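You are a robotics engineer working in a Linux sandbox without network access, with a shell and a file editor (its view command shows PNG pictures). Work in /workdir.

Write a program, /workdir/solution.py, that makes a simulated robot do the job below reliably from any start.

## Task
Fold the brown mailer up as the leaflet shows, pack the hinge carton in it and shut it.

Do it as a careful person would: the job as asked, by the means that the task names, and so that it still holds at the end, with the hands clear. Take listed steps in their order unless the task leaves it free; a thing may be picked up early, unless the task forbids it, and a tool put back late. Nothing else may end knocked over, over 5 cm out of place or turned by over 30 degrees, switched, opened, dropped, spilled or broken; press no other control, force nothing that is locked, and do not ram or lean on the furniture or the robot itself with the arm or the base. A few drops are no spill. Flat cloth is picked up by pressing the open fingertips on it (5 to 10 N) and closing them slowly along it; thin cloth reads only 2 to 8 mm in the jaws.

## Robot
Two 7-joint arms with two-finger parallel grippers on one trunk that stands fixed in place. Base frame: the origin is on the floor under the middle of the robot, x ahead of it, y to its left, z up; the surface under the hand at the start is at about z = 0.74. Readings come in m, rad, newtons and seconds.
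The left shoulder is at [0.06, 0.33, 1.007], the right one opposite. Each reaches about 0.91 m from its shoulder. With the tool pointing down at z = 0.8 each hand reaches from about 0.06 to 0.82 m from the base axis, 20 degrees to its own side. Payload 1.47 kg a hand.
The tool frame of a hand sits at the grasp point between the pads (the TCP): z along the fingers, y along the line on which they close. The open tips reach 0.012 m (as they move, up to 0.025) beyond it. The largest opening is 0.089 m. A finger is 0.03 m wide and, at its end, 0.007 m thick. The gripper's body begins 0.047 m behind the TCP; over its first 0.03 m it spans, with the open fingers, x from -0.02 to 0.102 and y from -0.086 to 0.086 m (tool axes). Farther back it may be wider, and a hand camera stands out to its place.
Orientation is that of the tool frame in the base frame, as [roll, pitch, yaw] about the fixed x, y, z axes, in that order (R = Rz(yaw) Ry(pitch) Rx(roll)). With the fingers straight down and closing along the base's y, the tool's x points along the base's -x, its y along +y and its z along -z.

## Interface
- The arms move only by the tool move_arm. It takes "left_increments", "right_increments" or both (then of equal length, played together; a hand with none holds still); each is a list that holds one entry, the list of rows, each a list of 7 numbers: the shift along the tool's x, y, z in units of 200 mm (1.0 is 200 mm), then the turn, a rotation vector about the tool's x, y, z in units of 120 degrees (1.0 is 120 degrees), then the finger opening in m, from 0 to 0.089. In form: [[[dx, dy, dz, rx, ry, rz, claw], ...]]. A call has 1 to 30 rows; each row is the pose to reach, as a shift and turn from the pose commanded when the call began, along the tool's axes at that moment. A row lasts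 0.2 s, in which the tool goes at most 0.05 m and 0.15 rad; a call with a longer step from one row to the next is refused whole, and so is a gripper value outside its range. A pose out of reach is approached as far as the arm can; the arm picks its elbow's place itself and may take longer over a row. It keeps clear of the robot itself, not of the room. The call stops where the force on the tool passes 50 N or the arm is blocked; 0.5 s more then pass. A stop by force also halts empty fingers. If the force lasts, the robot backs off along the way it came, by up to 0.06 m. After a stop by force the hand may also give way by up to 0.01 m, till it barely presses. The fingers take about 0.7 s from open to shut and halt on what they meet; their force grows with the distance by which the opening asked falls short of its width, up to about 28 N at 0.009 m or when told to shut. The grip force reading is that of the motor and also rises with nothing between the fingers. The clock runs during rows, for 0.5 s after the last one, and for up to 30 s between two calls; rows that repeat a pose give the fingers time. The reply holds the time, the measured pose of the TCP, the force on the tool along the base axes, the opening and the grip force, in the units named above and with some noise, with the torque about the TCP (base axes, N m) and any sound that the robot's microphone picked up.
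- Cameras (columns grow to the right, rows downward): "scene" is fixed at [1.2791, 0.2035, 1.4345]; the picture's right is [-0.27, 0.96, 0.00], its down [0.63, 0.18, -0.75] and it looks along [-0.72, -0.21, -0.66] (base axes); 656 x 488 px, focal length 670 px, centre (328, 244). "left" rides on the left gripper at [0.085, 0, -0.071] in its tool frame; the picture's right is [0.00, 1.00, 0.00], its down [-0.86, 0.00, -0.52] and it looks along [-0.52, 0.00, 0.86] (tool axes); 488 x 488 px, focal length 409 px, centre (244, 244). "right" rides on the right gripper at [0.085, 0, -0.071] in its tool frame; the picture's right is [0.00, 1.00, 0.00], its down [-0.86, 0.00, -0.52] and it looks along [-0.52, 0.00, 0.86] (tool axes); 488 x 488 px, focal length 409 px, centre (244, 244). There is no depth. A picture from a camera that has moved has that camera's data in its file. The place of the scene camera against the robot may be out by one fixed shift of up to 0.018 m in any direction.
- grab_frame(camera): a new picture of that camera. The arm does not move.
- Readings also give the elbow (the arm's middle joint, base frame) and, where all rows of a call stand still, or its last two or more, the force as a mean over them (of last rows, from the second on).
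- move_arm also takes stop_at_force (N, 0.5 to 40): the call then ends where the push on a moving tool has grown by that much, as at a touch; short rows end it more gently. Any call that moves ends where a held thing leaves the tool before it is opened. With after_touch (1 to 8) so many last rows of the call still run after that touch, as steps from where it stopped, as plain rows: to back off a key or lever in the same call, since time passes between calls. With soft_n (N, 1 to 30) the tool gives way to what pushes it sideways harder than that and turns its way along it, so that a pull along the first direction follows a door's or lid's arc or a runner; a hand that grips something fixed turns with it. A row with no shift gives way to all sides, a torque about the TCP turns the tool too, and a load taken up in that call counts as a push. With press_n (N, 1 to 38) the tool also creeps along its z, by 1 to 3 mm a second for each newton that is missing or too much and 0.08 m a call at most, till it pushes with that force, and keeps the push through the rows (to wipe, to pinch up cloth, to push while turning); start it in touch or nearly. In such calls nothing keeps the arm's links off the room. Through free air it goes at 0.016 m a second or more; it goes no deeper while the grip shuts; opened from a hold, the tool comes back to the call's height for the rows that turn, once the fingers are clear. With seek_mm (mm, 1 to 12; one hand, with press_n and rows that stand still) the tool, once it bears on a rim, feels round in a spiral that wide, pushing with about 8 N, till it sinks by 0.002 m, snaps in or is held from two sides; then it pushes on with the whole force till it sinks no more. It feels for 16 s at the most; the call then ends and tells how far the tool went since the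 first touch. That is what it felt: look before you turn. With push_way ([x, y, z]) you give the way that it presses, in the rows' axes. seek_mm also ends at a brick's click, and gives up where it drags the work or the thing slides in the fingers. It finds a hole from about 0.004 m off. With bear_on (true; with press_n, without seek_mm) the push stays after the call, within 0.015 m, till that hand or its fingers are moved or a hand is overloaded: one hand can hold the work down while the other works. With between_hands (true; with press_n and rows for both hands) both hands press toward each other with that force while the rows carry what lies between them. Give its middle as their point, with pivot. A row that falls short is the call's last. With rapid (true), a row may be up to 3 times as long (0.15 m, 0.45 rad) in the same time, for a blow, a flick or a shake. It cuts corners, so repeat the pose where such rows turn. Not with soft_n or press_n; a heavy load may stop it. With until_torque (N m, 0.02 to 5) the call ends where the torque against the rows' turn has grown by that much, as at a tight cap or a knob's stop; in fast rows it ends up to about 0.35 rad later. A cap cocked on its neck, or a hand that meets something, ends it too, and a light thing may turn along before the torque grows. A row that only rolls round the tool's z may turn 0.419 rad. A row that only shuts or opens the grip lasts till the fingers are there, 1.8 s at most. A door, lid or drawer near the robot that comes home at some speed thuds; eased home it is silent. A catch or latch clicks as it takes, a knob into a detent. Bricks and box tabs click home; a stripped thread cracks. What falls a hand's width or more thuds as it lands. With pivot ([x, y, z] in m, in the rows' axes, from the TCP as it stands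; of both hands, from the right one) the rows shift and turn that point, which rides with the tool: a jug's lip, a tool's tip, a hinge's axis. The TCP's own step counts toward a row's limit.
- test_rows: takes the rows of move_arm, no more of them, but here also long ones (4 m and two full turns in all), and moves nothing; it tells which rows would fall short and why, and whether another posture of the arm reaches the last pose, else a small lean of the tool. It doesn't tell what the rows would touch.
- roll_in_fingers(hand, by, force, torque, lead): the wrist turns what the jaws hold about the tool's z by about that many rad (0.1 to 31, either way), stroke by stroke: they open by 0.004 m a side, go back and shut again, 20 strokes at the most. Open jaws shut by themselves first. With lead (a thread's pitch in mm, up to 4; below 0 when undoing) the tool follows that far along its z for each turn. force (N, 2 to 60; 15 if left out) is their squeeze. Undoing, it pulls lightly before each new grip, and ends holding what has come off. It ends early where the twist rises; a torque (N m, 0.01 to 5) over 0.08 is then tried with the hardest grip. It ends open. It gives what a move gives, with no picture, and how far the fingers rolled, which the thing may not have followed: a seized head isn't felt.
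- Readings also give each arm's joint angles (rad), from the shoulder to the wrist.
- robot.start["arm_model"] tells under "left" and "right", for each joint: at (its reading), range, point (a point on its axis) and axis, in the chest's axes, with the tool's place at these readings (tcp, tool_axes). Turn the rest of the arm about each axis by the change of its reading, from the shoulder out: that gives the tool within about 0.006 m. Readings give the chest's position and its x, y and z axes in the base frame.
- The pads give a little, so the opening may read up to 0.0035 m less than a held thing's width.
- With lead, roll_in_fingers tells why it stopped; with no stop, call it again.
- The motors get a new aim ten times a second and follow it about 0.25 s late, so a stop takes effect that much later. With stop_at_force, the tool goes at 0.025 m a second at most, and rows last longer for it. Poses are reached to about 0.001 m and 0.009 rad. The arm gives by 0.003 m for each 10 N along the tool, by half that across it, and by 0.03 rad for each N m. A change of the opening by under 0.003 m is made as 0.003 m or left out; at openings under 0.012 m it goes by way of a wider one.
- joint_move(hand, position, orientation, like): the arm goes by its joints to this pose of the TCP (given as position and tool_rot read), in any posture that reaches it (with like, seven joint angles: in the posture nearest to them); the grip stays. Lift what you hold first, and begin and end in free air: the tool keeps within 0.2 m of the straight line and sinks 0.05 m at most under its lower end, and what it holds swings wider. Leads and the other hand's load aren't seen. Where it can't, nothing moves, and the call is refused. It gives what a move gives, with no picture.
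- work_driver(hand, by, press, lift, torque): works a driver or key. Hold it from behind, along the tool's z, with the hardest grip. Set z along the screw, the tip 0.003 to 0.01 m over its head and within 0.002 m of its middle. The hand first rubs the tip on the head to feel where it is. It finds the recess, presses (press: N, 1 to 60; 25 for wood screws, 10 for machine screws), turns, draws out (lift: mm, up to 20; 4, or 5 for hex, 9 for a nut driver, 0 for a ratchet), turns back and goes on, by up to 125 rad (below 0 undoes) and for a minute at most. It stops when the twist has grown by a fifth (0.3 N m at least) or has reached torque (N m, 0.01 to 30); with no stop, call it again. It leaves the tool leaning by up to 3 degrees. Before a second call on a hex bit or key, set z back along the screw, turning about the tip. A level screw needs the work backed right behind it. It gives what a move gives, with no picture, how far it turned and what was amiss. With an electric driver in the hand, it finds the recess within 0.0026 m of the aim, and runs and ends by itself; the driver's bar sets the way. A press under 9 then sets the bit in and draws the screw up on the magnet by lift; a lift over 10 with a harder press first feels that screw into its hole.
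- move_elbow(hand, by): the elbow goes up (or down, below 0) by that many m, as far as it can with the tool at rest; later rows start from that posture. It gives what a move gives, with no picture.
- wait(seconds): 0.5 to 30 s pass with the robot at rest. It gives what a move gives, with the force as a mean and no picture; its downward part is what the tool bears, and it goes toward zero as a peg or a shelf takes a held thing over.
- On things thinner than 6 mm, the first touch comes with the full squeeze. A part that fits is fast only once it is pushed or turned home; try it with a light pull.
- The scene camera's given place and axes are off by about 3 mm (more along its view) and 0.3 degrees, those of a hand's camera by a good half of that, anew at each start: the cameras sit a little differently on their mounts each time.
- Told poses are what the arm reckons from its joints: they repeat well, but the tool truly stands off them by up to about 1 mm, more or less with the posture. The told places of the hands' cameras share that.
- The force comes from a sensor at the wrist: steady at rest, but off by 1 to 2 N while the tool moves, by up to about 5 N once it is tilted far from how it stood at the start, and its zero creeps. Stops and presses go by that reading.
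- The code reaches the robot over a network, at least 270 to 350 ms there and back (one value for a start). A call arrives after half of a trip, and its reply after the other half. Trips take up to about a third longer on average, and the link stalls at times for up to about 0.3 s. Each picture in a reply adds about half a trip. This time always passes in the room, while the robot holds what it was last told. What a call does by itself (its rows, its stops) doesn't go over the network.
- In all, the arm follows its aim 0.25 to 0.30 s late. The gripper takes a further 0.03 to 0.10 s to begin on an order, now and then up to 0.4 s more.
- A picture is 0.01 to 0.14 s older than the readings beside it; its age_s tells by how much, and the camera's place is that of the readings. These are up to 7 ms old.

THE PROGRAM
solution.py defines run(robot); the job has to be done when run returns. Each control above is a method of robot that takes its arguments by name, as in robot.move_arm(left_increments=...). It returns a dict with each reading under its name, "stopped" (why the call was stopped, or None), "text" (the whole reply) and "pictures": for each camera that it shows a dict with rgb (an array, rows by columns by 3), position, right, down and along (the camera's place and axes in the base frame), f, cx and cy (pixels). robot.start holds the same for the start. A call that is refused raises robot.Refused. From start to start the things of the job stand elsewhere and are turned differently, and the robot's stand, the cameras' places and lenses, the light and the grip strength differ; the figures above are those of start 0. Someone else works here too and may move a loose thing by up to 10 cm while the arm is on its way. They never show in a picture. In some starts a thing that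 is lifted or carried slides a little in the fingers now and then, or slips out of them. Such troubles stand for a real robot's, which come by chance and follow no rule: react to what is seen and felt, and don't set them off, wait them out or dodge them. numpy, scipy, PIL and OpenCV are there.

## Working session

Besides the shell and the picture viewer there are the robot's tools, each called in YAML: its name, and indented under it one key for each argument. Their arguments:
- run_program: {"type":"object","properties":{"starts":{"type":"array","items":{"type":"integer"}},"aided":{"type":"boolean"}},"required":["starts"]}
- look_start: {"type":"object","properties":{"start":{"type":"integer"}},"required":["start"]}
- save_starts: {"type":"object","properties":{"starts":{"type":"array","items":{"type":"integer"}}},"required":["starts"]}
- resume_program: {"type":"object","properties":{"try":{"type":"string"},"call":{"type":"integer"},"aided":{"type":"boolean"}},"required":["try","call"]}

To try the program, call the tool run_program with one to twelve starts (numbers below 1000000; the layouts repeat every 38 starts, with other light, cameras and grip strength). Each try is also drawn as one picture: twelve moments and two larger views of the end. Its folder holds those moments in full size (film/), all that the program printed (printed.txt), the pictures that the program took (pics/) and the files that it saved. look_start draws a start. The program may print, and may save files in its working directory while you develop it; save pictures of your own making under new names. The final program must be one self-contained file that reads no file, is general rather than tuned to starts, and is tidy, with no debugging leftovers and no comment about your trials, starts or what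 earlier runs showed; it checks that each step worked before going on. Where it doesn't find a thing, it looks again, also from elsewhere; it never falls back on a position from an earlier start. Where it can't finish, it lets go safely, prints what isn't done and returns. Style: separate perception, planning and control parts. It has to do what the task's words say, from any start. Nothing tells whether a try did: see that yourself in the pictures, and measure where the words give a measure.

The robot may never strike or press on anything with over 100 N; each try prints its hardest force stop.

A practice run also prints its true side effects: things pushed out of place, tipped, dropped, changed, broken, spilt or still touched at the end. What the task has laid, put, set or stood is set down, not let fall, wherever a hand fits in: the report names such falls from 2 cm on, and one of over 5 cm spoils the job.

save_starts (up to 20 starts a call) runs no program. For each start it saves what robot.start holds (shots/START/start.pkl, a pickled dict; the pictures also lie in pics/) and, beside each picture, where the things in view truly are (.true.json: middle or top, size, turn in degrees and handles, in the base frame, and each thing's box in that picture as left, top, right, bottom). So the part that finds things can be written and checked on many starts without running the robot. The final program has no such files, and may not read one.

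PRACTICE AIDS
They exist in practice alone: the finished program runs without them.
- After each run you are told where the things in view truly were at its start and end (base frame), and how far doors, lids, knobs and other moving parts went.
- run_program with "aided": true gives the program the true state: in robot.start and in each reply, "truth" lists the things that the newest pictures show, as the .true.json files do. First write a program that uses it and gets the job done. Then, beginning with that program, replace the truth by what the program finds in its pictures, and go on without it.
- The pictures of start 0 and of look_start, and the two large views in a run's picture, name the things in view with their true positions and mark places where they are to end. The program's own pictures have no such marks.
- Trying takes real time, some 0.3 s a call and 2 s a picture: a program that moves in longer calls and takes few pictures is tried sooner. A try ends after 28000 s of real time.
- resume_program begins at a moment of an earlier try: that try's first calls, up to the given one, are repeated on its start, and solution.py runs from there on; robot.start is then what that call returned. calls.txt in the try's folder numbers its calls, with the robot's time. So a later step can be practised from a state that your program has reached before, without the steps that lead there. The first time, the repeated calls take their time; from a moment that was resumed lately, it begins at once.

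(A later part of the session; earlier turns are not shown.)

```bash
cd /workdir && cat src/f_planner.py; cat final.sh mk.sh; cat runs/056_start71/log.txt | head -60
```

```text
# ----------------------------------------------------------------------------------------------
# Planning, second part: what the arms can reach and what they have to keep clear of.
# A rating of 1 or more means room enough, and one under 0 a collision.
# ----------------------------------------------------------------------------------------------

WORKER = {1: 'right', -1: 'left'}
END = {'right': 1, 'left': -1}
PACKER = 'left'


def gap_between(balls, others):
    distances = np.linalg.norm(balls[:, None, :3] - others[None, :, :3], axis=2)
    return (distances - balls[:, 3:] - others[:, 3]).min()


def card_balls(mailer, names=PANELS):
    rims = [np.linspace(rim, np.roll(rim, 1, axis=0), 4, endpoint=False).reshape(-1, 3)
            for rim in map(mailer.outline, names)]
    points = np.vstack(rims)
    return np.column_stack([points, np.full(len(points), CARD)])


def thinned(stops):
    """The stops that differ enough to be worth a check."""
    kept = [stops[0]]
    for one in stops[1:-1]:
        step = inverse(kept[-1][0]) @ one[0]
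        if np.linalg.norm(step[:3, 3]) > 30 or np.trace(step[:3, :3]) < 1 + 2 * cos(6):
            kept.append(one)
    return kept + stops[1:][-1:]


def rated(options, rate):
    """The first option with room enough, or else the one with the most room, after its rating."""
    found = -np.inf, None
    for option in options:
        found = max(found, (rate(option), option), key=lambda pair: pair[0])
        if found[0] >= 1:
            break
    return found


def best(options, rate):
    rating, option = rated(options, rate)
    if rating < 0:
        raise Trouble('there is no room for the arms')
    return option


class Planner:
    def __init__(self, arms):
        self.arms, self.things = arms, {}
        self.rim = np.inf

    def room(self, balls, ignore=()):
        """The least gap between balls and the things on the table."""
        balls = balls.reshape(-1, 4)
        return min([(block.distance(balls[:, :3]) - balls[:, 3]).min()
                    for name, block in self.things.items() if name not in ignore], default=np.inf)

    def sweep(self, hand, stops, onward=False, ignore=()):
        """Rates one arm on its way along stops, and gives the balls that it fills at each and its first joints."""
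        kinematics, stops = self.arms.kinematics[hand], thinned(stops)
        frames, found = [frame for frame, _ in stops], (-np.inf, None, None)
        for swivel in (0.0, -0.5, 0.5, -1.0, 1.0):
            track = kinematics.follow(self.arms.joints(hand), frames) if onward else kinematics.track(frames, swivel)
            if track is None:
                break
            bodies = np.array([kinematics.body(joints, opening) for joints, (_, opening) in zip(track, stops)])
            lowest = (bodies[:, 4:, 2] - bodies[:, 4:, 3]).min() - TABLE
            fixed = min(kinematics.slack(track) / 20, (lowest + 2) / 6, self.room(bodies[:, :GRIPPER], ignore) / 20)
            links = self.room(bodies[:, GRIPPER:], ignore) / 25
            rating = min(fixed, links, (kinematics.margin(track) - 0.07) / 0.18)
            if rating > found[0]:
                found = rating, bodies, track[0]
            if onward or rating >= min(1, fixed) or (swivel == 0 and links >= 1):
                break
        return found

    def rate(self, hand, stops, other=None, ignore=()):
        """Rates a stroke while the other arm fills the balls `other`."""
        rating, bodies, _ = self.sweep(hand, stops, ignore=ignore)
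        if rating < 0 or other is None:
            return rating
        return min(rating, (gap_between(np.vstack(bodies), other) + 5) / 20)

    def rate_pair(self, hand, stops, resting):
        """Rates a stroke while the other hand stays at the last of the stops `resting`."""
        rating, bodies, _ = self.sweep(other_hand(hand), resting)
        return rating if rating < 0 else min(rating, self.rate(hand, stops, bodies[-1]))

    @staticmethod
    def slide(mailer, station):
        """Places of the mailer on its way to a station: it goes away from the leaflet before it turns."""
        turning = wrap(station.yaw - mailer.yaw)
        way = np.hypot(station.x - mailer.x, station.y - mailer.y)
        places = []
        for share in steps(0, 1, 1 / max(2, way / 15, abs(turning) / 4)):
            along, about = min(1, share / 0.4), max(0, (share - 0.2) / 0.8)
            places.append(Mailer(mailer.x + along * (station.x - mailer.x), mailer.y + along * (station.y - mailer.y),
                                 mailer.yaw + about * turning, mailer.angles))
        return places

    def rate_slide(self, hand, grip, mailer, station, before=(), then=()):
        """Rates sliding the mailer to a station by a grip, and gives the balls that the arm fills last."""
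        places = self.slide(mailer, station)
        stops = [(place.frame @ grip[0], grip[1]) for place in places]
        rating, bodies, _ = self.sweep(hand, moved(mailer.frame, before) + stops + moved(station.frame, then), not before)
        if rating < 0:
            return rating, None
        gaps = [self.room(card_balls(place)) for place in places[::2] + [station]]
        return min(rating, gaps[-1] / 15, 1 + (min(gaps) - min(gaps[0] - 2, 15)) / 15), bodies[-1]

    def wall_hold(self, hand, mailer, opening):
        """The best grip on the front wall: clear of the other arm, and with the camera clear of the side."""
        end = END[hand]
        side = card_balls(mailer, [(name, end) for name in ('outer', 'top', 'inner')])

        def rate(grip):
            stops = moved(mailer.frame, wall_entry(mailer, grip, opening))
            return min(self.rate(hand, stops, self.arms.body(other_hand(hand))),
                       gap_between(gripper_balls(*stops[-1])[6:], side) / 10)

        return best([wall_grip(end, lean, 1, place) for lean, place in ((25, 32), (8, 24), (8, 32))], rate)

    def outlook(self, hand, views, coming=()):
        """The best of some viewpoints, clear of the other arm and of its coming stops."""
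        other = self.sweep(other_hand(hand), coming, ignore=('carton',))[1] if coming else self.arms.body(other_hand(hand))
        return best(views, lambda one: self.rate(hand, [one], other.reshape(-1, 4)))

    def post(self, hand, mailer, coming=()):
        """Where a hand watches its side of the mailer from."""
        end = END[hand]
        places = ((180, 270, 60), (200, 300, 20), (150, 320, 0), (220, 300, -60), (100, 340, 0), (260, 340, 40), (260, 340, 140))
        return self.outlook(hand, [viewpoint(mailer.frame[:3, 3], -90 * end, out, up, -end * back)
                                   for out, up, back in places], coming)

    def stations(self, mailer, here=True):
        """Places for the mailer between the leaflet and the table's edge, lid toward the robot; the likeliest first."""
        if here:
            yield mailer
        y = min(self.things['leaflet'].frame[1, 3] + 372, self.rim - 103)
        offsets = [(dx, dy, turning) for dx in (0, -40, 40) for dy in (0, 10, 25) for turning in (0, -15, 15, -30, 30)]
        for dx, dy, turning in sorted(offsets, key=lambda one: abs(one[0]) / 35 + one[1] / 11 + abs(one[2]) / 15):
            yield Mailer(480 + dx, y + dy, -90 + turning, mailer.angles)

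    def rate_support(self, mailer):
        """Rates how well the table bears a press on the left end of the mailer."""
        return (self.rim - apply(mailer.frame, (-EAR_HINGE, 5, 0))[1] - 5) / 10

    def rate_carton(self, hand, stops, mailer):
        """Rates a stroke at the carton, which has to keep clear of the mailer."""
        return self.rate(hand, rows_through(stops[0], stops[1:]), card_balls(mailer), ('carton',))

    def rate_carry(self, hand, carton, stops, mailer):
        """Rates taking the carton along stops."""
        held = inverse(stops[0][0]) @ carton.frame
        centres = np.vstack([apply(frame @ held, (-25 * X, 25 * X)) for frame, _ in rows_through(stops[0], stops, 15)])
        balls = np.column_stack([centres, np.full(len(centres), 33)])
        gaps = [min(self.room(pair, ('carton',)), gap_between(pair, card_balls(mailer))) for pair in balls.reshape(-1, 2, 4)]
        rating = 1 + (min(gaps) - min(gaps[0] - 2, 25)) / 20
        return rating if rating < 0 else min(rating, self.rate_carton(hand, [raised(stops[0], 70, WIDE), *stops], mailer))

    def way_in(self, carton, mailer):
        """The rating of the best way to pack the carton from above, with its first stops and the flip of the hand."""
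        def ways():
            for sign, flip in itertools.product((1, -1), (-1, 1)):
                grip = carton_grip(carton, sign)
                yield [grip, raised(grip, 8)] + moved(mailer.frame, sum(packing(flip)[:2], [])), flip

        def rate(way):
            stops, _ = way
            rating = self.rate(PACKER, rows_through(stops[0], stops[1:]), ignore=('carton',))
            if rating >= 0:
                rating = min(rating, self.rate_carton(PACKER, [raised(stops[0], up, WIDE) for up in (70, 0)], mailer))
            return rating if rating < 0 else min(rating, self.rate_carry(PACKER, carton, stops[:3], mailer))

        return rated(ways(), rate)

    def drag(self, carton, mailer):
        """The hand and the two stops with which a fingertip draws the carton toward the front of the mailer."""
        centre = carton.frame[:3, 3]
        way = (apply(mailer.frame, 175 * Y) - centre) * (1, 1, 0)
        ahead = 25 * np.sign(carton.frame[:3, 0] @ way)

        def drags():
            for longest, (lean, place), veer in itertools.product((130, 55), ((30, 0), (45, 0), (50, ahead), (60, ahead)), (0, -25, -50, 30)):
                step = min(longest, np.linalg.norm(way)) * bearing(heading(way) + veer)
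                for hand, aside in (('left', 0), ('right', -15), ('right', -28)):
                    facing = bearing(heading(centre - self.arms.kinematics[hand].shoulder) + aside)
                    touch = carton_touch(carton, place, facing, lean)
                    yield hand, [touch, *moved(shift(step), [touch])]

        return best(drags(), lambda one: self.rate_carry(one[0], carton, one[1], mailer))

    def route(self, hand, goal, mailer, ignore=()):
        """Joints by way of which an arm gets to the joints `goal` without touching anything."""
        kinematics, begin = self.arms.kinematics[hand], self.arms.joints(hand)
        others = np.vstack([self.arms.body(other_hand(hand)), card_balls(mailer)])

        def lifted(joints):
            tool = kinematics.forward(joints)[0]
            return kinematics.solve(shift(max(40, TABLE + 330 - tool[2, 3]) * Z) @ tool, joints)[0]

        def backed(joints):
            return kinematics.solve(kinematics.forward(joints)[0] @ shift(-110 * Z), joints)[0]

        def gaps(joints):
            body = kinematics.body(joints, self.arms.opening(hand))
            return [self.room(body, ignore), gap_between(body, others), (body[:, 2] - body[:, 3]).min() - TABLE]

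        needed = np.minimum(30, np.minimum(gaps(begin), gaps(goal)) - 3)

        def rate(route):
            along = [gaps(joints) for first, last in zip([begin, *route], route)
                     for joints in np.linspace(first, last, 4 + int(abs(last - first).max() / 0.15))]
            return 1 + ((np.min(along, axis=0) - needed) / np.maximum(needed, 10)).min()

        rest = kinematics.track([rest_pose(hand)])[0]
        routes = [[*out, *between, *into, goal] for out in ([], [lifted(begin)], [backed(begin)])
                  for between in ([], [rest]) for into in ([], [lifted(goal)], [backed(goal)])]
        return best(sorted(routes, key=len), rate)


def rest_pose(hand):
    return pose(axes(-Z, X), (400, 380 if hand == 'left' else -380, TABLE + 370))


def viewpoint(target, side, out, up, aside=0.0):
    """Open jaws from which the hand's camera sees a target from the bearing `side`."""
    way = bearing(side)
    lean = np.degrees(np.arctan2(out + 40, up + 90)) - 22
    return stop(target + out * way + aside * np.cross(Z, way) + up * Z, leaning(way, lean), way, WIDE)
#!/bin/sh
cd /workdir; cat src/[a-z]_*.py > solution.py; python -c "import solution"
#!/bin/sh
cd /workdir; cat src/[a-y]_*.py dev/aid.py dev/$1.py > solution.py; python -c "import solution"
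  blank0 err 0.2 -3.2 -0.1 424/0.14/3.0
  blank1 err 1.5 -1.0 -0.1 2631/0.94/3.3
  blank2 err -1.3 -1.4 -0.0 2675/0.94/3.3
  blank3 err -2.6 -1.2 -0.1 2670/0.94/3.3
  blank4 err 1.5 -0.9 -0.1 2601/0.93/3.3
  calibrated 11 err 0.0 -1.7 -0.1 {'scene': array([-3.8,  7.8,  9.4, -0.2, -0. , -0. ]), 'left': array([ 0.9, -0.6,  2.9,  0. , -0. ,  0. ]), 'right': array([ 0.3,  1. ,  1. , -0. ,  0.2,  0. ])} (514.7 -20.0 -54.1) 
  rim 140 foot -254
  carton4 (array([ 713.4, -169.4,  753. ]), 175) true (array([ 716., -169.,  753.]), 175)
-- 0 front wall t=30
   38 l[-391.2  141.5  347. ] F[-0.  -0.2 -0.1] g0.0 box [-0.   1.7] 0 t0 
   42 r[ 224.6 -304.   347.2] F[ 0.3 -0.2  0. ] g0.0 box [-0.   1.7] 0 t0 
  see5 t=45 err -0.1 -1.0 -0.1 1715/0.93/0.9  (515 -19 -54) 
   48 r[-30.3 -14.7   7.1] F[-0.1 -0.3  0.2] g0.0 box [-0.   1.7] 0 t0 
   50 r[-29.7 -15.4   4.7] F[ 0.1 -1.6 14.4] g0.0 box [-0.   1.7] 0 t0 
   51 r[-29.7 -15.3   4.5] F[ 0.2 -6.7 23.9] g0.0 box [-0.   1.7] 0 t0 
   52 r[-29.6 -15.3   4.5] F[-0.3 -1.3 23. ] g0.0 box [-0.   1.7] 0 t0 
   54 l[-30.   89.6   4.3] F[-3.4 -1.6  8.8] g0.0 box [-0.   1.7] 0 t0 
   56 l[-30.5 118.5   9.4] F[-0.   0.1 -0.3] g0.0 box [-0.   1.7] 0 t0 
   57 l[-30.2 118.2   2.7] F[ 0.2 -0.1  0. ] g0.0 box [-0.   1.7] 0 t0 
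   59 l[-29.9 111.4   1.4] F[-0.2  0.2  2.4] g0.0 box [-0.   1.7] 0 t0 
   60 l[-30.4 109.6   1.6] F[ 2.   8.1 -0.1] g0.0 box [-0.   1.7] 0 t0 
   61 l[-30.9 108.9   2. ] F[ 1.7 10.9  0.3] g0.0 box [-0.   1.7] 0 t0 
   62 l[-31.4 108.3   2.1] F[ 2.4 12.5 -0.1] g0.0 box [0.8 1.1] 0 t0 
   68 l[-29.9 118.1  25.5] F[ 0.1  0.1 -0.3] g0.0 box [0.2 0.3] 0 t0 front=25
   75 l[-29.4  28.2  31.6] F[-0.4  3.6  1.7] g0.0 box [0.2 0.3] 0 t0 front=133
   79 l[-30.   76.6 125.7] F[-0.   0.1  0. ] g0.0 box [0.2 0.3] 0 t0 front=71
   81 r[-30.3 -22.3 123.8] F[ 0.4 -0.2 -0.2] g0.0 box [0.2 0.3] 0 t0 
   84 l[-30.1  84.7 133.7] F[ 0.1 -0.1  0. ] g87.6 box [0.2 0.3] 0 t0 
   89 r[-30.3 -26.4 134.6] F[ 0.3 -0.3 -0.4] g88.0 box [0.2 0.3] 0 t0 
  see6 t=91 err -0.5 -1.2 0.3 3909/0.91/0.7 front=72(71) (514 -20 -54) 
-- 1 back wall's crease t=91
   98 l[-178.8   57.6  259.2] F[0.  0.  0.1] g44.1/0N box [0.5 1.2] -0 t0 
  see7 t=102 err 0.1 -1.4 0.1 1827/0.93/0.9  (514 -21 -54) 
   105 l[-40.5  60.7  66.6] F[ 0.  -0.1  0.1] g44.1/0N box [0.5 1.2] -0 t0 
   108 l[-31.7  60.   18.7] F[-0.   0.1  0.1] g44.1/0N box [0.5 1.2] -0 t0 
   115 l[-32.1  51.3  18.2] F[ 0.5 -0.5  1.8] g2.7 box [ 0.7 -0.2] -0 t0 front=89
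   118 l[-60.6  66.5  18. ] F[-0.   0.1  0.4] g3.2 box [-64.5   5.5] -36 t0 
  see8 t=121 err 1.1 -1.1 0.1 1858/0.82/0.9  (479 34 -90) 
   (break_back rates 0.75)
   125 r[176.2 -60.2 258.4] F[ 0.2 -0.1 -0.3] g0.0 box [-1.1 -0.1] -0 t0 
   130 r[ 55.9 -74.8   9. ] F[-0.  -0.1 -0.2] g0.0 box [-1.1 -0.1] -0 t0 
   132 r[ 55.5 -75.    7.1] F[ 2.1 -2.4 17.5] g0.0 box [-1.1 -0.1] -0 t0 
   133 r[ 55.6 -75.    7.1] F[ 2.6 -2.7 23.4] g0.0 box [-1.1 -0.1] -0 t0 
   136 l[-33.1  13.6  90.3] F[-0.5  1.1 -0.7] g3.2 STOP stopped in row 11 (left hand): the held thing left the tool; the commanded pose  box [-1.1 -7.1] -0 t29 front=94 back=27 lid=2
   140 l[-32.7  33.3  66.5] F[0.4 0.3 1.2] g3.2 box [-2.1 -3.1] -0 t12 back=12
   142 r[ 63.  -78.2 135.2] F[ 0.1 -0.6 -0.2] g0.0 box [-1.1 -4.1] -0 t12 front=96 back=14
   145 l[-32.9  45.   46.7] F[-0.8 -0.6  3.8] g3.2 STOP stopped in row 8 (left hand): the force on the tool changed by as much as was as box [-2.1 -2.1] -0 t0 lid=0
   148 l[-54.2  26.2 162.3] F[0.  0.1 0. ] g31.9/0N box [ -2.2 -11.1] -0 t16 front=72
   149 l[-55.8  24.4 173.9] F[0.  0.2 0.2] g88.0 box [ -2.2 -11.1] -0 t16 
   155 r[ 69.8 -82.  143.6] F[ 0.1 -0.3 -0.5] g88.0 box [ -2.2 -11.1] -0 t16 
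  see9 t=159 err 0.6 0.4 0.2 2781/0.64/0.8 front=79(72) back=0(0) (469 35 -90) TILT 16
   166 l[-176.4  -48.7  258.8] F[0.  0.  0.2] g43.7/0N box [-0.6 -0.4] -0 t16 
  see10 NONE 447/0.30/3.3
   175 l[-54.7  56.9 147.9] F[0.  0.2 0. ] g87.6 box [-0.6 -0.4] -0 t16 
  see11 t=182 err 0.6 0.3 0.3 2745/0.64/0.8 back=-0(16) (469 35 -90) TILT 16
   186 l[-178.2  -59.5  259.5] F[0.2 0.3 0. ] g44.1/0N box [-0.6 -0.4] -0 t16 
   192 l[-40.9  57.   66.9] F[0.1 0.2 0.2] g44.1/0N box [-0.6 -0.4] -0 t16 
   194 l[-32.   57.1  18.6] F[0.1 0.3 0. ] g44.1/0N box [-0.6  2.6] -0 t4 
   197 l[-32.   51.5  18. ] F[-0.  -0.1  0.4] g2.7 box [-0.6  0.6] -0 t6 front=84 back=16
   198 l[-32.1  61.8  18.3] F[-0.3  0.3  0.5] g2.7 box [-1.6 10.6] -0 t7 
```

```bash
cd /workdir && sed -n 60,130p runs/056_start71/log.txt | cut -c1-220; cat runs/056_start71/printed.txt
```

```text
   198 l[-32.1  61.8  18.3] F[-0.3  0.3  0.5] g2.7 box [-1.6 10.6] -0 t7 
  see12 NONE 925/0.42/1.1
  see13 NONE 901/0.45/1.1
Trouble with the back wall's crease: the mailer is not to be seen
   206 l[-53.1  50.5 136.2] F[0.  0.2 0. ] g31.9/0N box [-1.5 -2. ] 0 t16 front=72
   (route rates 0.65)
   213 l[-344.9  -79.7  359. ] F[0.2 0.2 0.2] g87.6 box [-1.5 -2. ] 0 t16 
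  see14 t=220 err 0.8 -0.1 -0.2 2736/0.63/0.8 front=78(72) back=-0(16) (478 36 -90) TILT 16
   226 l[-177.   -58.5  258.8] F[-0.1  0.1  0.1] g44.1/0N box [-0.8  0.1] 0 t16 
  see15 NONE 276/0.18/3.1
   236 l[-55.   57.9 147.9] F[-0.1  0.3  0.1] g87.6 box [-0.8  0.1] 0 t16 
  see16 t=243 err 0.9 -0.2 -0.2 2702/0.62/0.8 back=-0(16) (478 36 -90) TILT 16
   246 l[-178.2  -60.9  258.5] F[0.3 0.2 0.2] g43.7/0N box [-0.8  0.1] 0 t16 
   252 l[-39.8  58.1  66.9] F[-0.4  0.5  0.5] g43.7/0N box [-0.8  0.1] 0 t16 
   255 l[-31.8  57.3  18.5] F[-0.4  0.3 -0.1] g43.7/0N box [-0.8  2.1] 0 t6 
   258 l[-31.6  51.3  18.4] F[0.1 0.2 0. ] g2.7 box [-0.8  0.1] 0 t6 front=84
   259 l[-31.8  53.6  18.4] F[-0.1 -0.   0.5] g2.7 box [-0.8  2.1] 0 t7 
  see17 NONE 974/0.43/1.1
  see18 NONE 915/0.45/1.1
Trouble with the back wall's crease: the mailer is not to be seen
   267 l[-53.5  51.  135.1] F[0.  0.4 0.1] g31.9/0N box [-1.5 -2. ] 0 t17 front=72
   (route rates 0.66)
   274 l[-344.3  -79.8  359.5] F[0.  0.2 0. ] g88.0 box [-1.5 -2. ] 0 t17 
  see19 t=280 err 1.1 0.1 -0.4 2715/0.62/0.8 front=78(72) back=-0(16) (478 36 -90) TILT 17
   287 l[-177.8  -58.9  259.1] F[-0.1  0.3  0.2] g43.7/0N box [-1.1 -0.1] 0 t17 
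  see20 NONE 271/0.18/3.3
   296 l[-54.9  57.7 147.8] F[-0.1  0.5  0.1] g88.0 box [-1.1 -0.1] 0 t17 
  see21 t=304 err 1.2 0.3 -0.3 2726/0.63/0.8 front=78(72) back=-1(17) (478 36 -90) TILT 17
   307 l[-177.8  -61.   259.3] F[-0.   0.5 -0.1] g43.7/0N box [-1.1 -0.1] 0 t17 
   313 l[-39.9  58.   67.2] F[-0.2  0.5  0.4] g43.7/0N box [-1.1 -0.1] 0 t17 
   316 l[-31.8  58.1  19.2] F[-0.3  0.2  0.2] g43.7/0N box [-1.1  2.9] 0 t2 
   318 l[-31.8  51.3  18.3] F[-0.   0.2  0.2] g2.7 box [-1.1 -0.1] -1 t3 front=86
   320 l[-32.   53.5  18.4] F[-0.4  0.3  0.3] g2.7 box [-1.1  2.9] 0 t4 
  see22 NONE 899/0.39/1.0
  see23 NONE 797/0.39/1.1
Trouble with the back wall's crease: the mailer is not to be seen
   328 l[-53.4  51.6 136.3] F[-0.2  0.1 -0.2] g31.9/0N box [-1.5  0. ] 0 t1 front=71
   (route rates 0.62)
   335 l[-344.6  -80.3  359.2] F[-0.1  0.5 -0.1] g87.6 box [-1.5  0. ] 0 t2 
  see24 NONE 652/0.16/1.4
  see25 t=346 err 1.4 -0.9 -0.0 2949/0.70/0.7 front=74(71) back=14(17) (479 36 -90) TILT 2
   353 l[-40.6  71.1 299.2] F[-0.3  0.2 -0.1] g44.1/0N box [-1.4  0.9] 0 t2 
  see26 t=357 err 0.8 -1.0 -0.1 1337/0.83/1.0  (479 36 -90) TILT 2
   360 l[-40.3  60.   66.4] F[-0.2  0.2  0.3] g44.1/0N box [-1.4  0.9] 0 t2 
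   363 l[-31.7  60.1  18.4] F[-0.3  0.2  0. ] g44.1/0N box [-1.4  0.9] 0 t2 
   370 l[-31.9  51.   18.2] F[-0.2  0.1  0.7] g2.7 box [-1.4 -0.1] 0 t3 front=86
   371 l[-32.5  52.   18.2] F[-0.1  0.1  0.6] g2.7 box [-1.4 -0.1] 0 t3 
  see27 NONE 1300/0.58/0.9
  see28 t=379 err 1.2 -0.2 -0.4 1256/0.66/1.0 front=96(86) (480 36 -90) TILT 3
   (break_back rates 0.69)
   383 r[ 40.9  70.  298. ] F[ 0.5 -0.4 -0.4] g0.0 box [-1.2  0.2] 0 t3 
   390 r[ 54.9 -74.4  10.4] F[-0.3  0.7  1.5] g0.0 box [-0.2  0.2] 0 t3 back=8
   391 r[ 55.2 -75.4   7.4] F[ 1.4 -1.6 18.1] g0.0 box [-0.2  0.2] 0 t3 back=4
   392 r[ 55.2 -75.4   7.3] F[ 2.1 -2.2 24.3] g0.0 box [-0.2  0.2] 0 t3 
   397 l[-30.3 -38.2 113.7] F[-0.4  1.7  0.2] g2.7 STOP stopped in row 18 (left hand): the held thing left the tool; the commanded pose  box [ -2.1 -34.8] 1 t69 front=76 back=67
   399 l[-31.4  32.5  65.4] F[ 1.2 -0.8  0.2] g3.2 box [-3.2 -5.8] 0 t21 front=89 back=21
   401 r[ 60.9 -79.6 136.2] F[ 0.2 -0.4 -0.1] g0.0 box [-4.2 -5.8] 0 t21 
   404 l[-31.2  49.8  28.6] F[-0.3 -0.1  0.6] g2.7 STOP stopped in row 12 (left hand): the force on the tool changed by as much as was a box [-3.2 -0.8] 0 t0 front=92 back=23
   407 l[-52.9  45.7 145.8] F[-0.1  0.1  0. ] g31.9/0N box [-3.2 -4.8] 0 t0 front=71
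   409 l[-55.1  45.5 157.4] F[-0.   0.4 -0.2] g88.0 box [-3.2 -4.8] 0 t0 
   415 r[ 67.8 -83.5 144.3] F[ 0.1 -0.3 -0.6] g88.0 box [-3.2 -4.8] 0 t0 
  see29 t=419 err 0.4 -1.5 -0.0 2803/0.67/0.7 front=72(86) back=23(17) (474 39 -90) 
-- 2 back wall t=419
   422 l[-175.6  -54.   259. ] F[-0.1  0.5 -0.2] g44.1/0N box [-0.4  1.5] 0 t0 
  see30 t=424 err 0.3 -1.2 0.1 2326/0.76/0.8  (474 39 -90) 
   428 l[-53.5  61.   62.4] F[-0.1  0.4  0.2] g44.1/0N box [-0.4  1.5] 0 t0 
   431 l[-31.8  61.   19.3] F[-0.   0.5  0.1] g44.1/0N box [-0.4  1.5] 0 t0 
   434 l[-32.3  51.7  18. ] F[0.1 0.3 0.4] g2.7 box [-2.4  0.5] 0 t1 front=89
   435 r[180.9 -53.6 258.3] F[ 0.   0.  -0.7] g0.0 box [-2.4  0.5] 0 t1 
   441 r[122.2  10.8   9.6] F[ 0.1  0.2 -0.7] g0.0 box [-2.4  0.5] 0 t1 
   442 r[122.1   9.8   7.7] F[ 0.5 -2.2 12.4] g0.0 box [-2.4  0.5] 0 t0 
DONE (474.8 37.4 -88.5) front=90 back=88 lid=93 tuck=89 fe+=88 be+=89 w+=96 o+=90 t+=91 i+=88 fe-=88 be-=88 w-=94 o-=89 t-=91 i-=88 ["Trouble with the back wall's crease: the mailer is not to be seen", "Trouble with the back wall's crease: the mailer is not to be seen", "Trouble with the back wall's crease: the mailer is not to be seen"]
```

```bash
cd /workdir && ls runs | tr '\n' ' '; echo; grep -l "TILT [1-9][0-9]" runs/*/log.txt; echo; grep -h "Trouble" runs/04[6-9]*/printed.txt runs/05*/printed.txt | sort | uniq -c | sort -rn; cat dev/e18.py; cat dev/e19.py
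```

```text
003_start24 004_start24 005_start24 006_start24 007_start24 008_start24 009_start24 010_start24 011_start24 012_start24 013_start24 014_start24 015_start24 016_start24 017_start24 018_start24 019_start24 020_start24 021_start24 022_start24 023_start24 024_start24 025_start24 026_start24 027_start24 028_start24 029_start24 030_start24 031_start24 032_start24 033_start24 034_start24 035_start24 036_start24 037_start24 038_start24 039_start24 040_start24 041_start24 042_start24 043_start0 043_start11 043_start15 044_start0 044_start31 045_start0 045_start1 045_start11 045_start15 045_start18 045_start31 045_start33 045_start9 046_start11 046_start12 046_start2 046_start22 046_start3 046_start9 047_start3 047_start31 047_start36 047_start37 047_start4 047_start5 047_start6 047_start7 048_start38 048_start39 048_start46 048_start48 048_start51 048_start52 048_start53 048_start54 048_start55 048_start56 048_start57 048_start58 049_start48 049_start54 049_start59 049_start61 049_start62 049_start63 049_start64 049_start65 049_start66 049_start67 049_start68 049_start70 050_start105 050_start67 050_start71 050_start72 050_start73 050_start74 050_start75 050_start76 050_start77 050_start78 050_start79 050_start80 051_start72 052_start72 053_start72 054_start72 055_start72 056_start71 056_start72 056_start81 056_start82 056_start83 056_start84 056_start85 056_start86 056_start87 056_start88 056_start89 056_start90 
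runs/056_start71/log.txt

      1 GAVE UP the packing has not worked ['Trouble with the packing: there is no room for the arms', 'Trouble with the packing: there is no room for the arms', 'Trouble with the packing: there is no room for the arms', 'Trouble with the packing: there is no room for the arms']
      1 GAVE UP the mailer is not to be seen ['Trouble with the right inner wall: the mailer is not to be seen', 'Trouble with the right inner wall: the double wall has not come together']
      1 DONE (486.7 89.8 -90.8) front=89 back=87 lid=93 tuck=89 fe+=88 be+=89 w+=96 o+=90 t+=91 i+=88 fe-=88 be-=88 w-=94 o-=89 t-=91 i-=88 ['Trouble with the right tab: stopped in row 4 (right hand): the force on the tool passed its limit at 50 N (the']
      1 DONE (479.9 35.7 -90.9) front=90 back=88 lid=93 tuck=89 fe+=88 be+=88 w+=97 o+=90 t+=91 i+=88 fe-=88 be-=88 w-=94 o-=89 t-=91 i-=88 ["Trouble with the back wall's crease: stopped in row 6 (left hand): the force on the tool passed its limit at 5", 'Trouble with the packing: the carton is not in the jaws']
      1 DONE (477.8 -14.9 -89.9) front=90 back=87 lid=93 tuck=89 fe+=90 be+=87 w+=94 o+=91 t+=91 i+=88 fe-=88 be-=88 w-=94 o-=89 t-=91 i-=88 ['Trouble with the packing: stopped in row 4 (left hand): the held thing left the tool; the commanded pose is no']
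      1 DONE (477.2 185.9 -90.1) front=90 back=88 lid=93 tuck=89 fe+=88 be+=90 w+=95 o+=90 t+=91 i+=88 fe-=88 be-=88 w-=94 o-=89 t-=91 i-=88 ['Trouble with the right back ear: stopped in row 6 (right hand): the force on the tool passed its limit at 50 N']
      1 DONE (476.5 235.7 -89.6) front=90 back=88 lid=93 tuck=89 fe+=88 be+=89 w+=93 o+=90 t+=91 i+=88 fe-=88 be-=88 w-=94 o-=88 t-=91 i-=88 ['Trouble with the front wall: the fingers find nothing firm to lean on']
      1 DONE (474.8 37.4 -88.5) front=90 back=88 lid=93 tuck=89 fe+=88 be+=89 w+=96 o+=90 t+=91 i+=88 fe-=88 be-=88 w-=94 o-=89 t-=91 i-=88 ["Trouble with the back wall's crease: the mailer is not to be seen", "Trouble with the back wall's crease: the mailer is not to be seen", "Trouble with the back wall's crease: the mailer is not to be seen"]
      1 DONE (471.1 133.2 -90.9) front=90 back=87 lid=93 tuck=89 fe+=91 be+=90 w+=94 o+=90 t+=91 i+=88 fe-=88 be-=88 w-=94 o-=89 t-=91 i-=88 ['Trouble with the packing: there is no room for the arms', 'Trouble with the packing: there is no room for the arms']
      1 <run_path>.Trouble: the edge of the card is not where it was seen
      1     raise Trouble('the edge of the card is not where it was seen')
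def run(robot):
    import contextlib
    with open('log.txt','w',buffering=1) as f, contextlib.redirect_stdout(f):
        j=practice(robot); j.arms.loud=True
        try: go(j); end='DONE '+show(j.mailer)
        except Trouble as e: end='GAVE UP %s'%e
        j.clear_off()
    print(end,[l.strip()[:110] for l in open('log.txt') if l.startswith('Trouble')])
def run(robot):
    j=practice(robot,'/workdir/runs/050_start72/state05.pkl'); j.arms.loud=True
    j.arms.told['right']=(j.arms.tool('right'),88.)
    j.attempt=1
    stroke=j.stroke
    def slow(hand,stops,**o):
        if len(stops)<30: return stroke(hand,stops,**o)
        j.arms.loud=False
        for a in range(0,20,2):
            stroke(hand,stops[a:a+2]); m=j.arms.now(); T=inverse(j.mailer.frame)@j.arms.tool(hand)
            c=apply(inverse(j.mailer.frame)@m.frame@m.panel(('inner',1)),(SIDE_END,25,0))+1.2*Z
            print(a,[round(m.angles[k,1],1) for k in ('outer','top','inner')], 'corner in tool',(apply(inverse(T),c)-finger_reach(0)*Z)[1:],'F',j.push(hand)[::2],'lean %.0f'%np.degrees(np.arccos(-T[2,2])))
        stroke(hand,stops[20:]); j.arms.loud=True
    j.stroke=slow
    j.lift_side(1)
```

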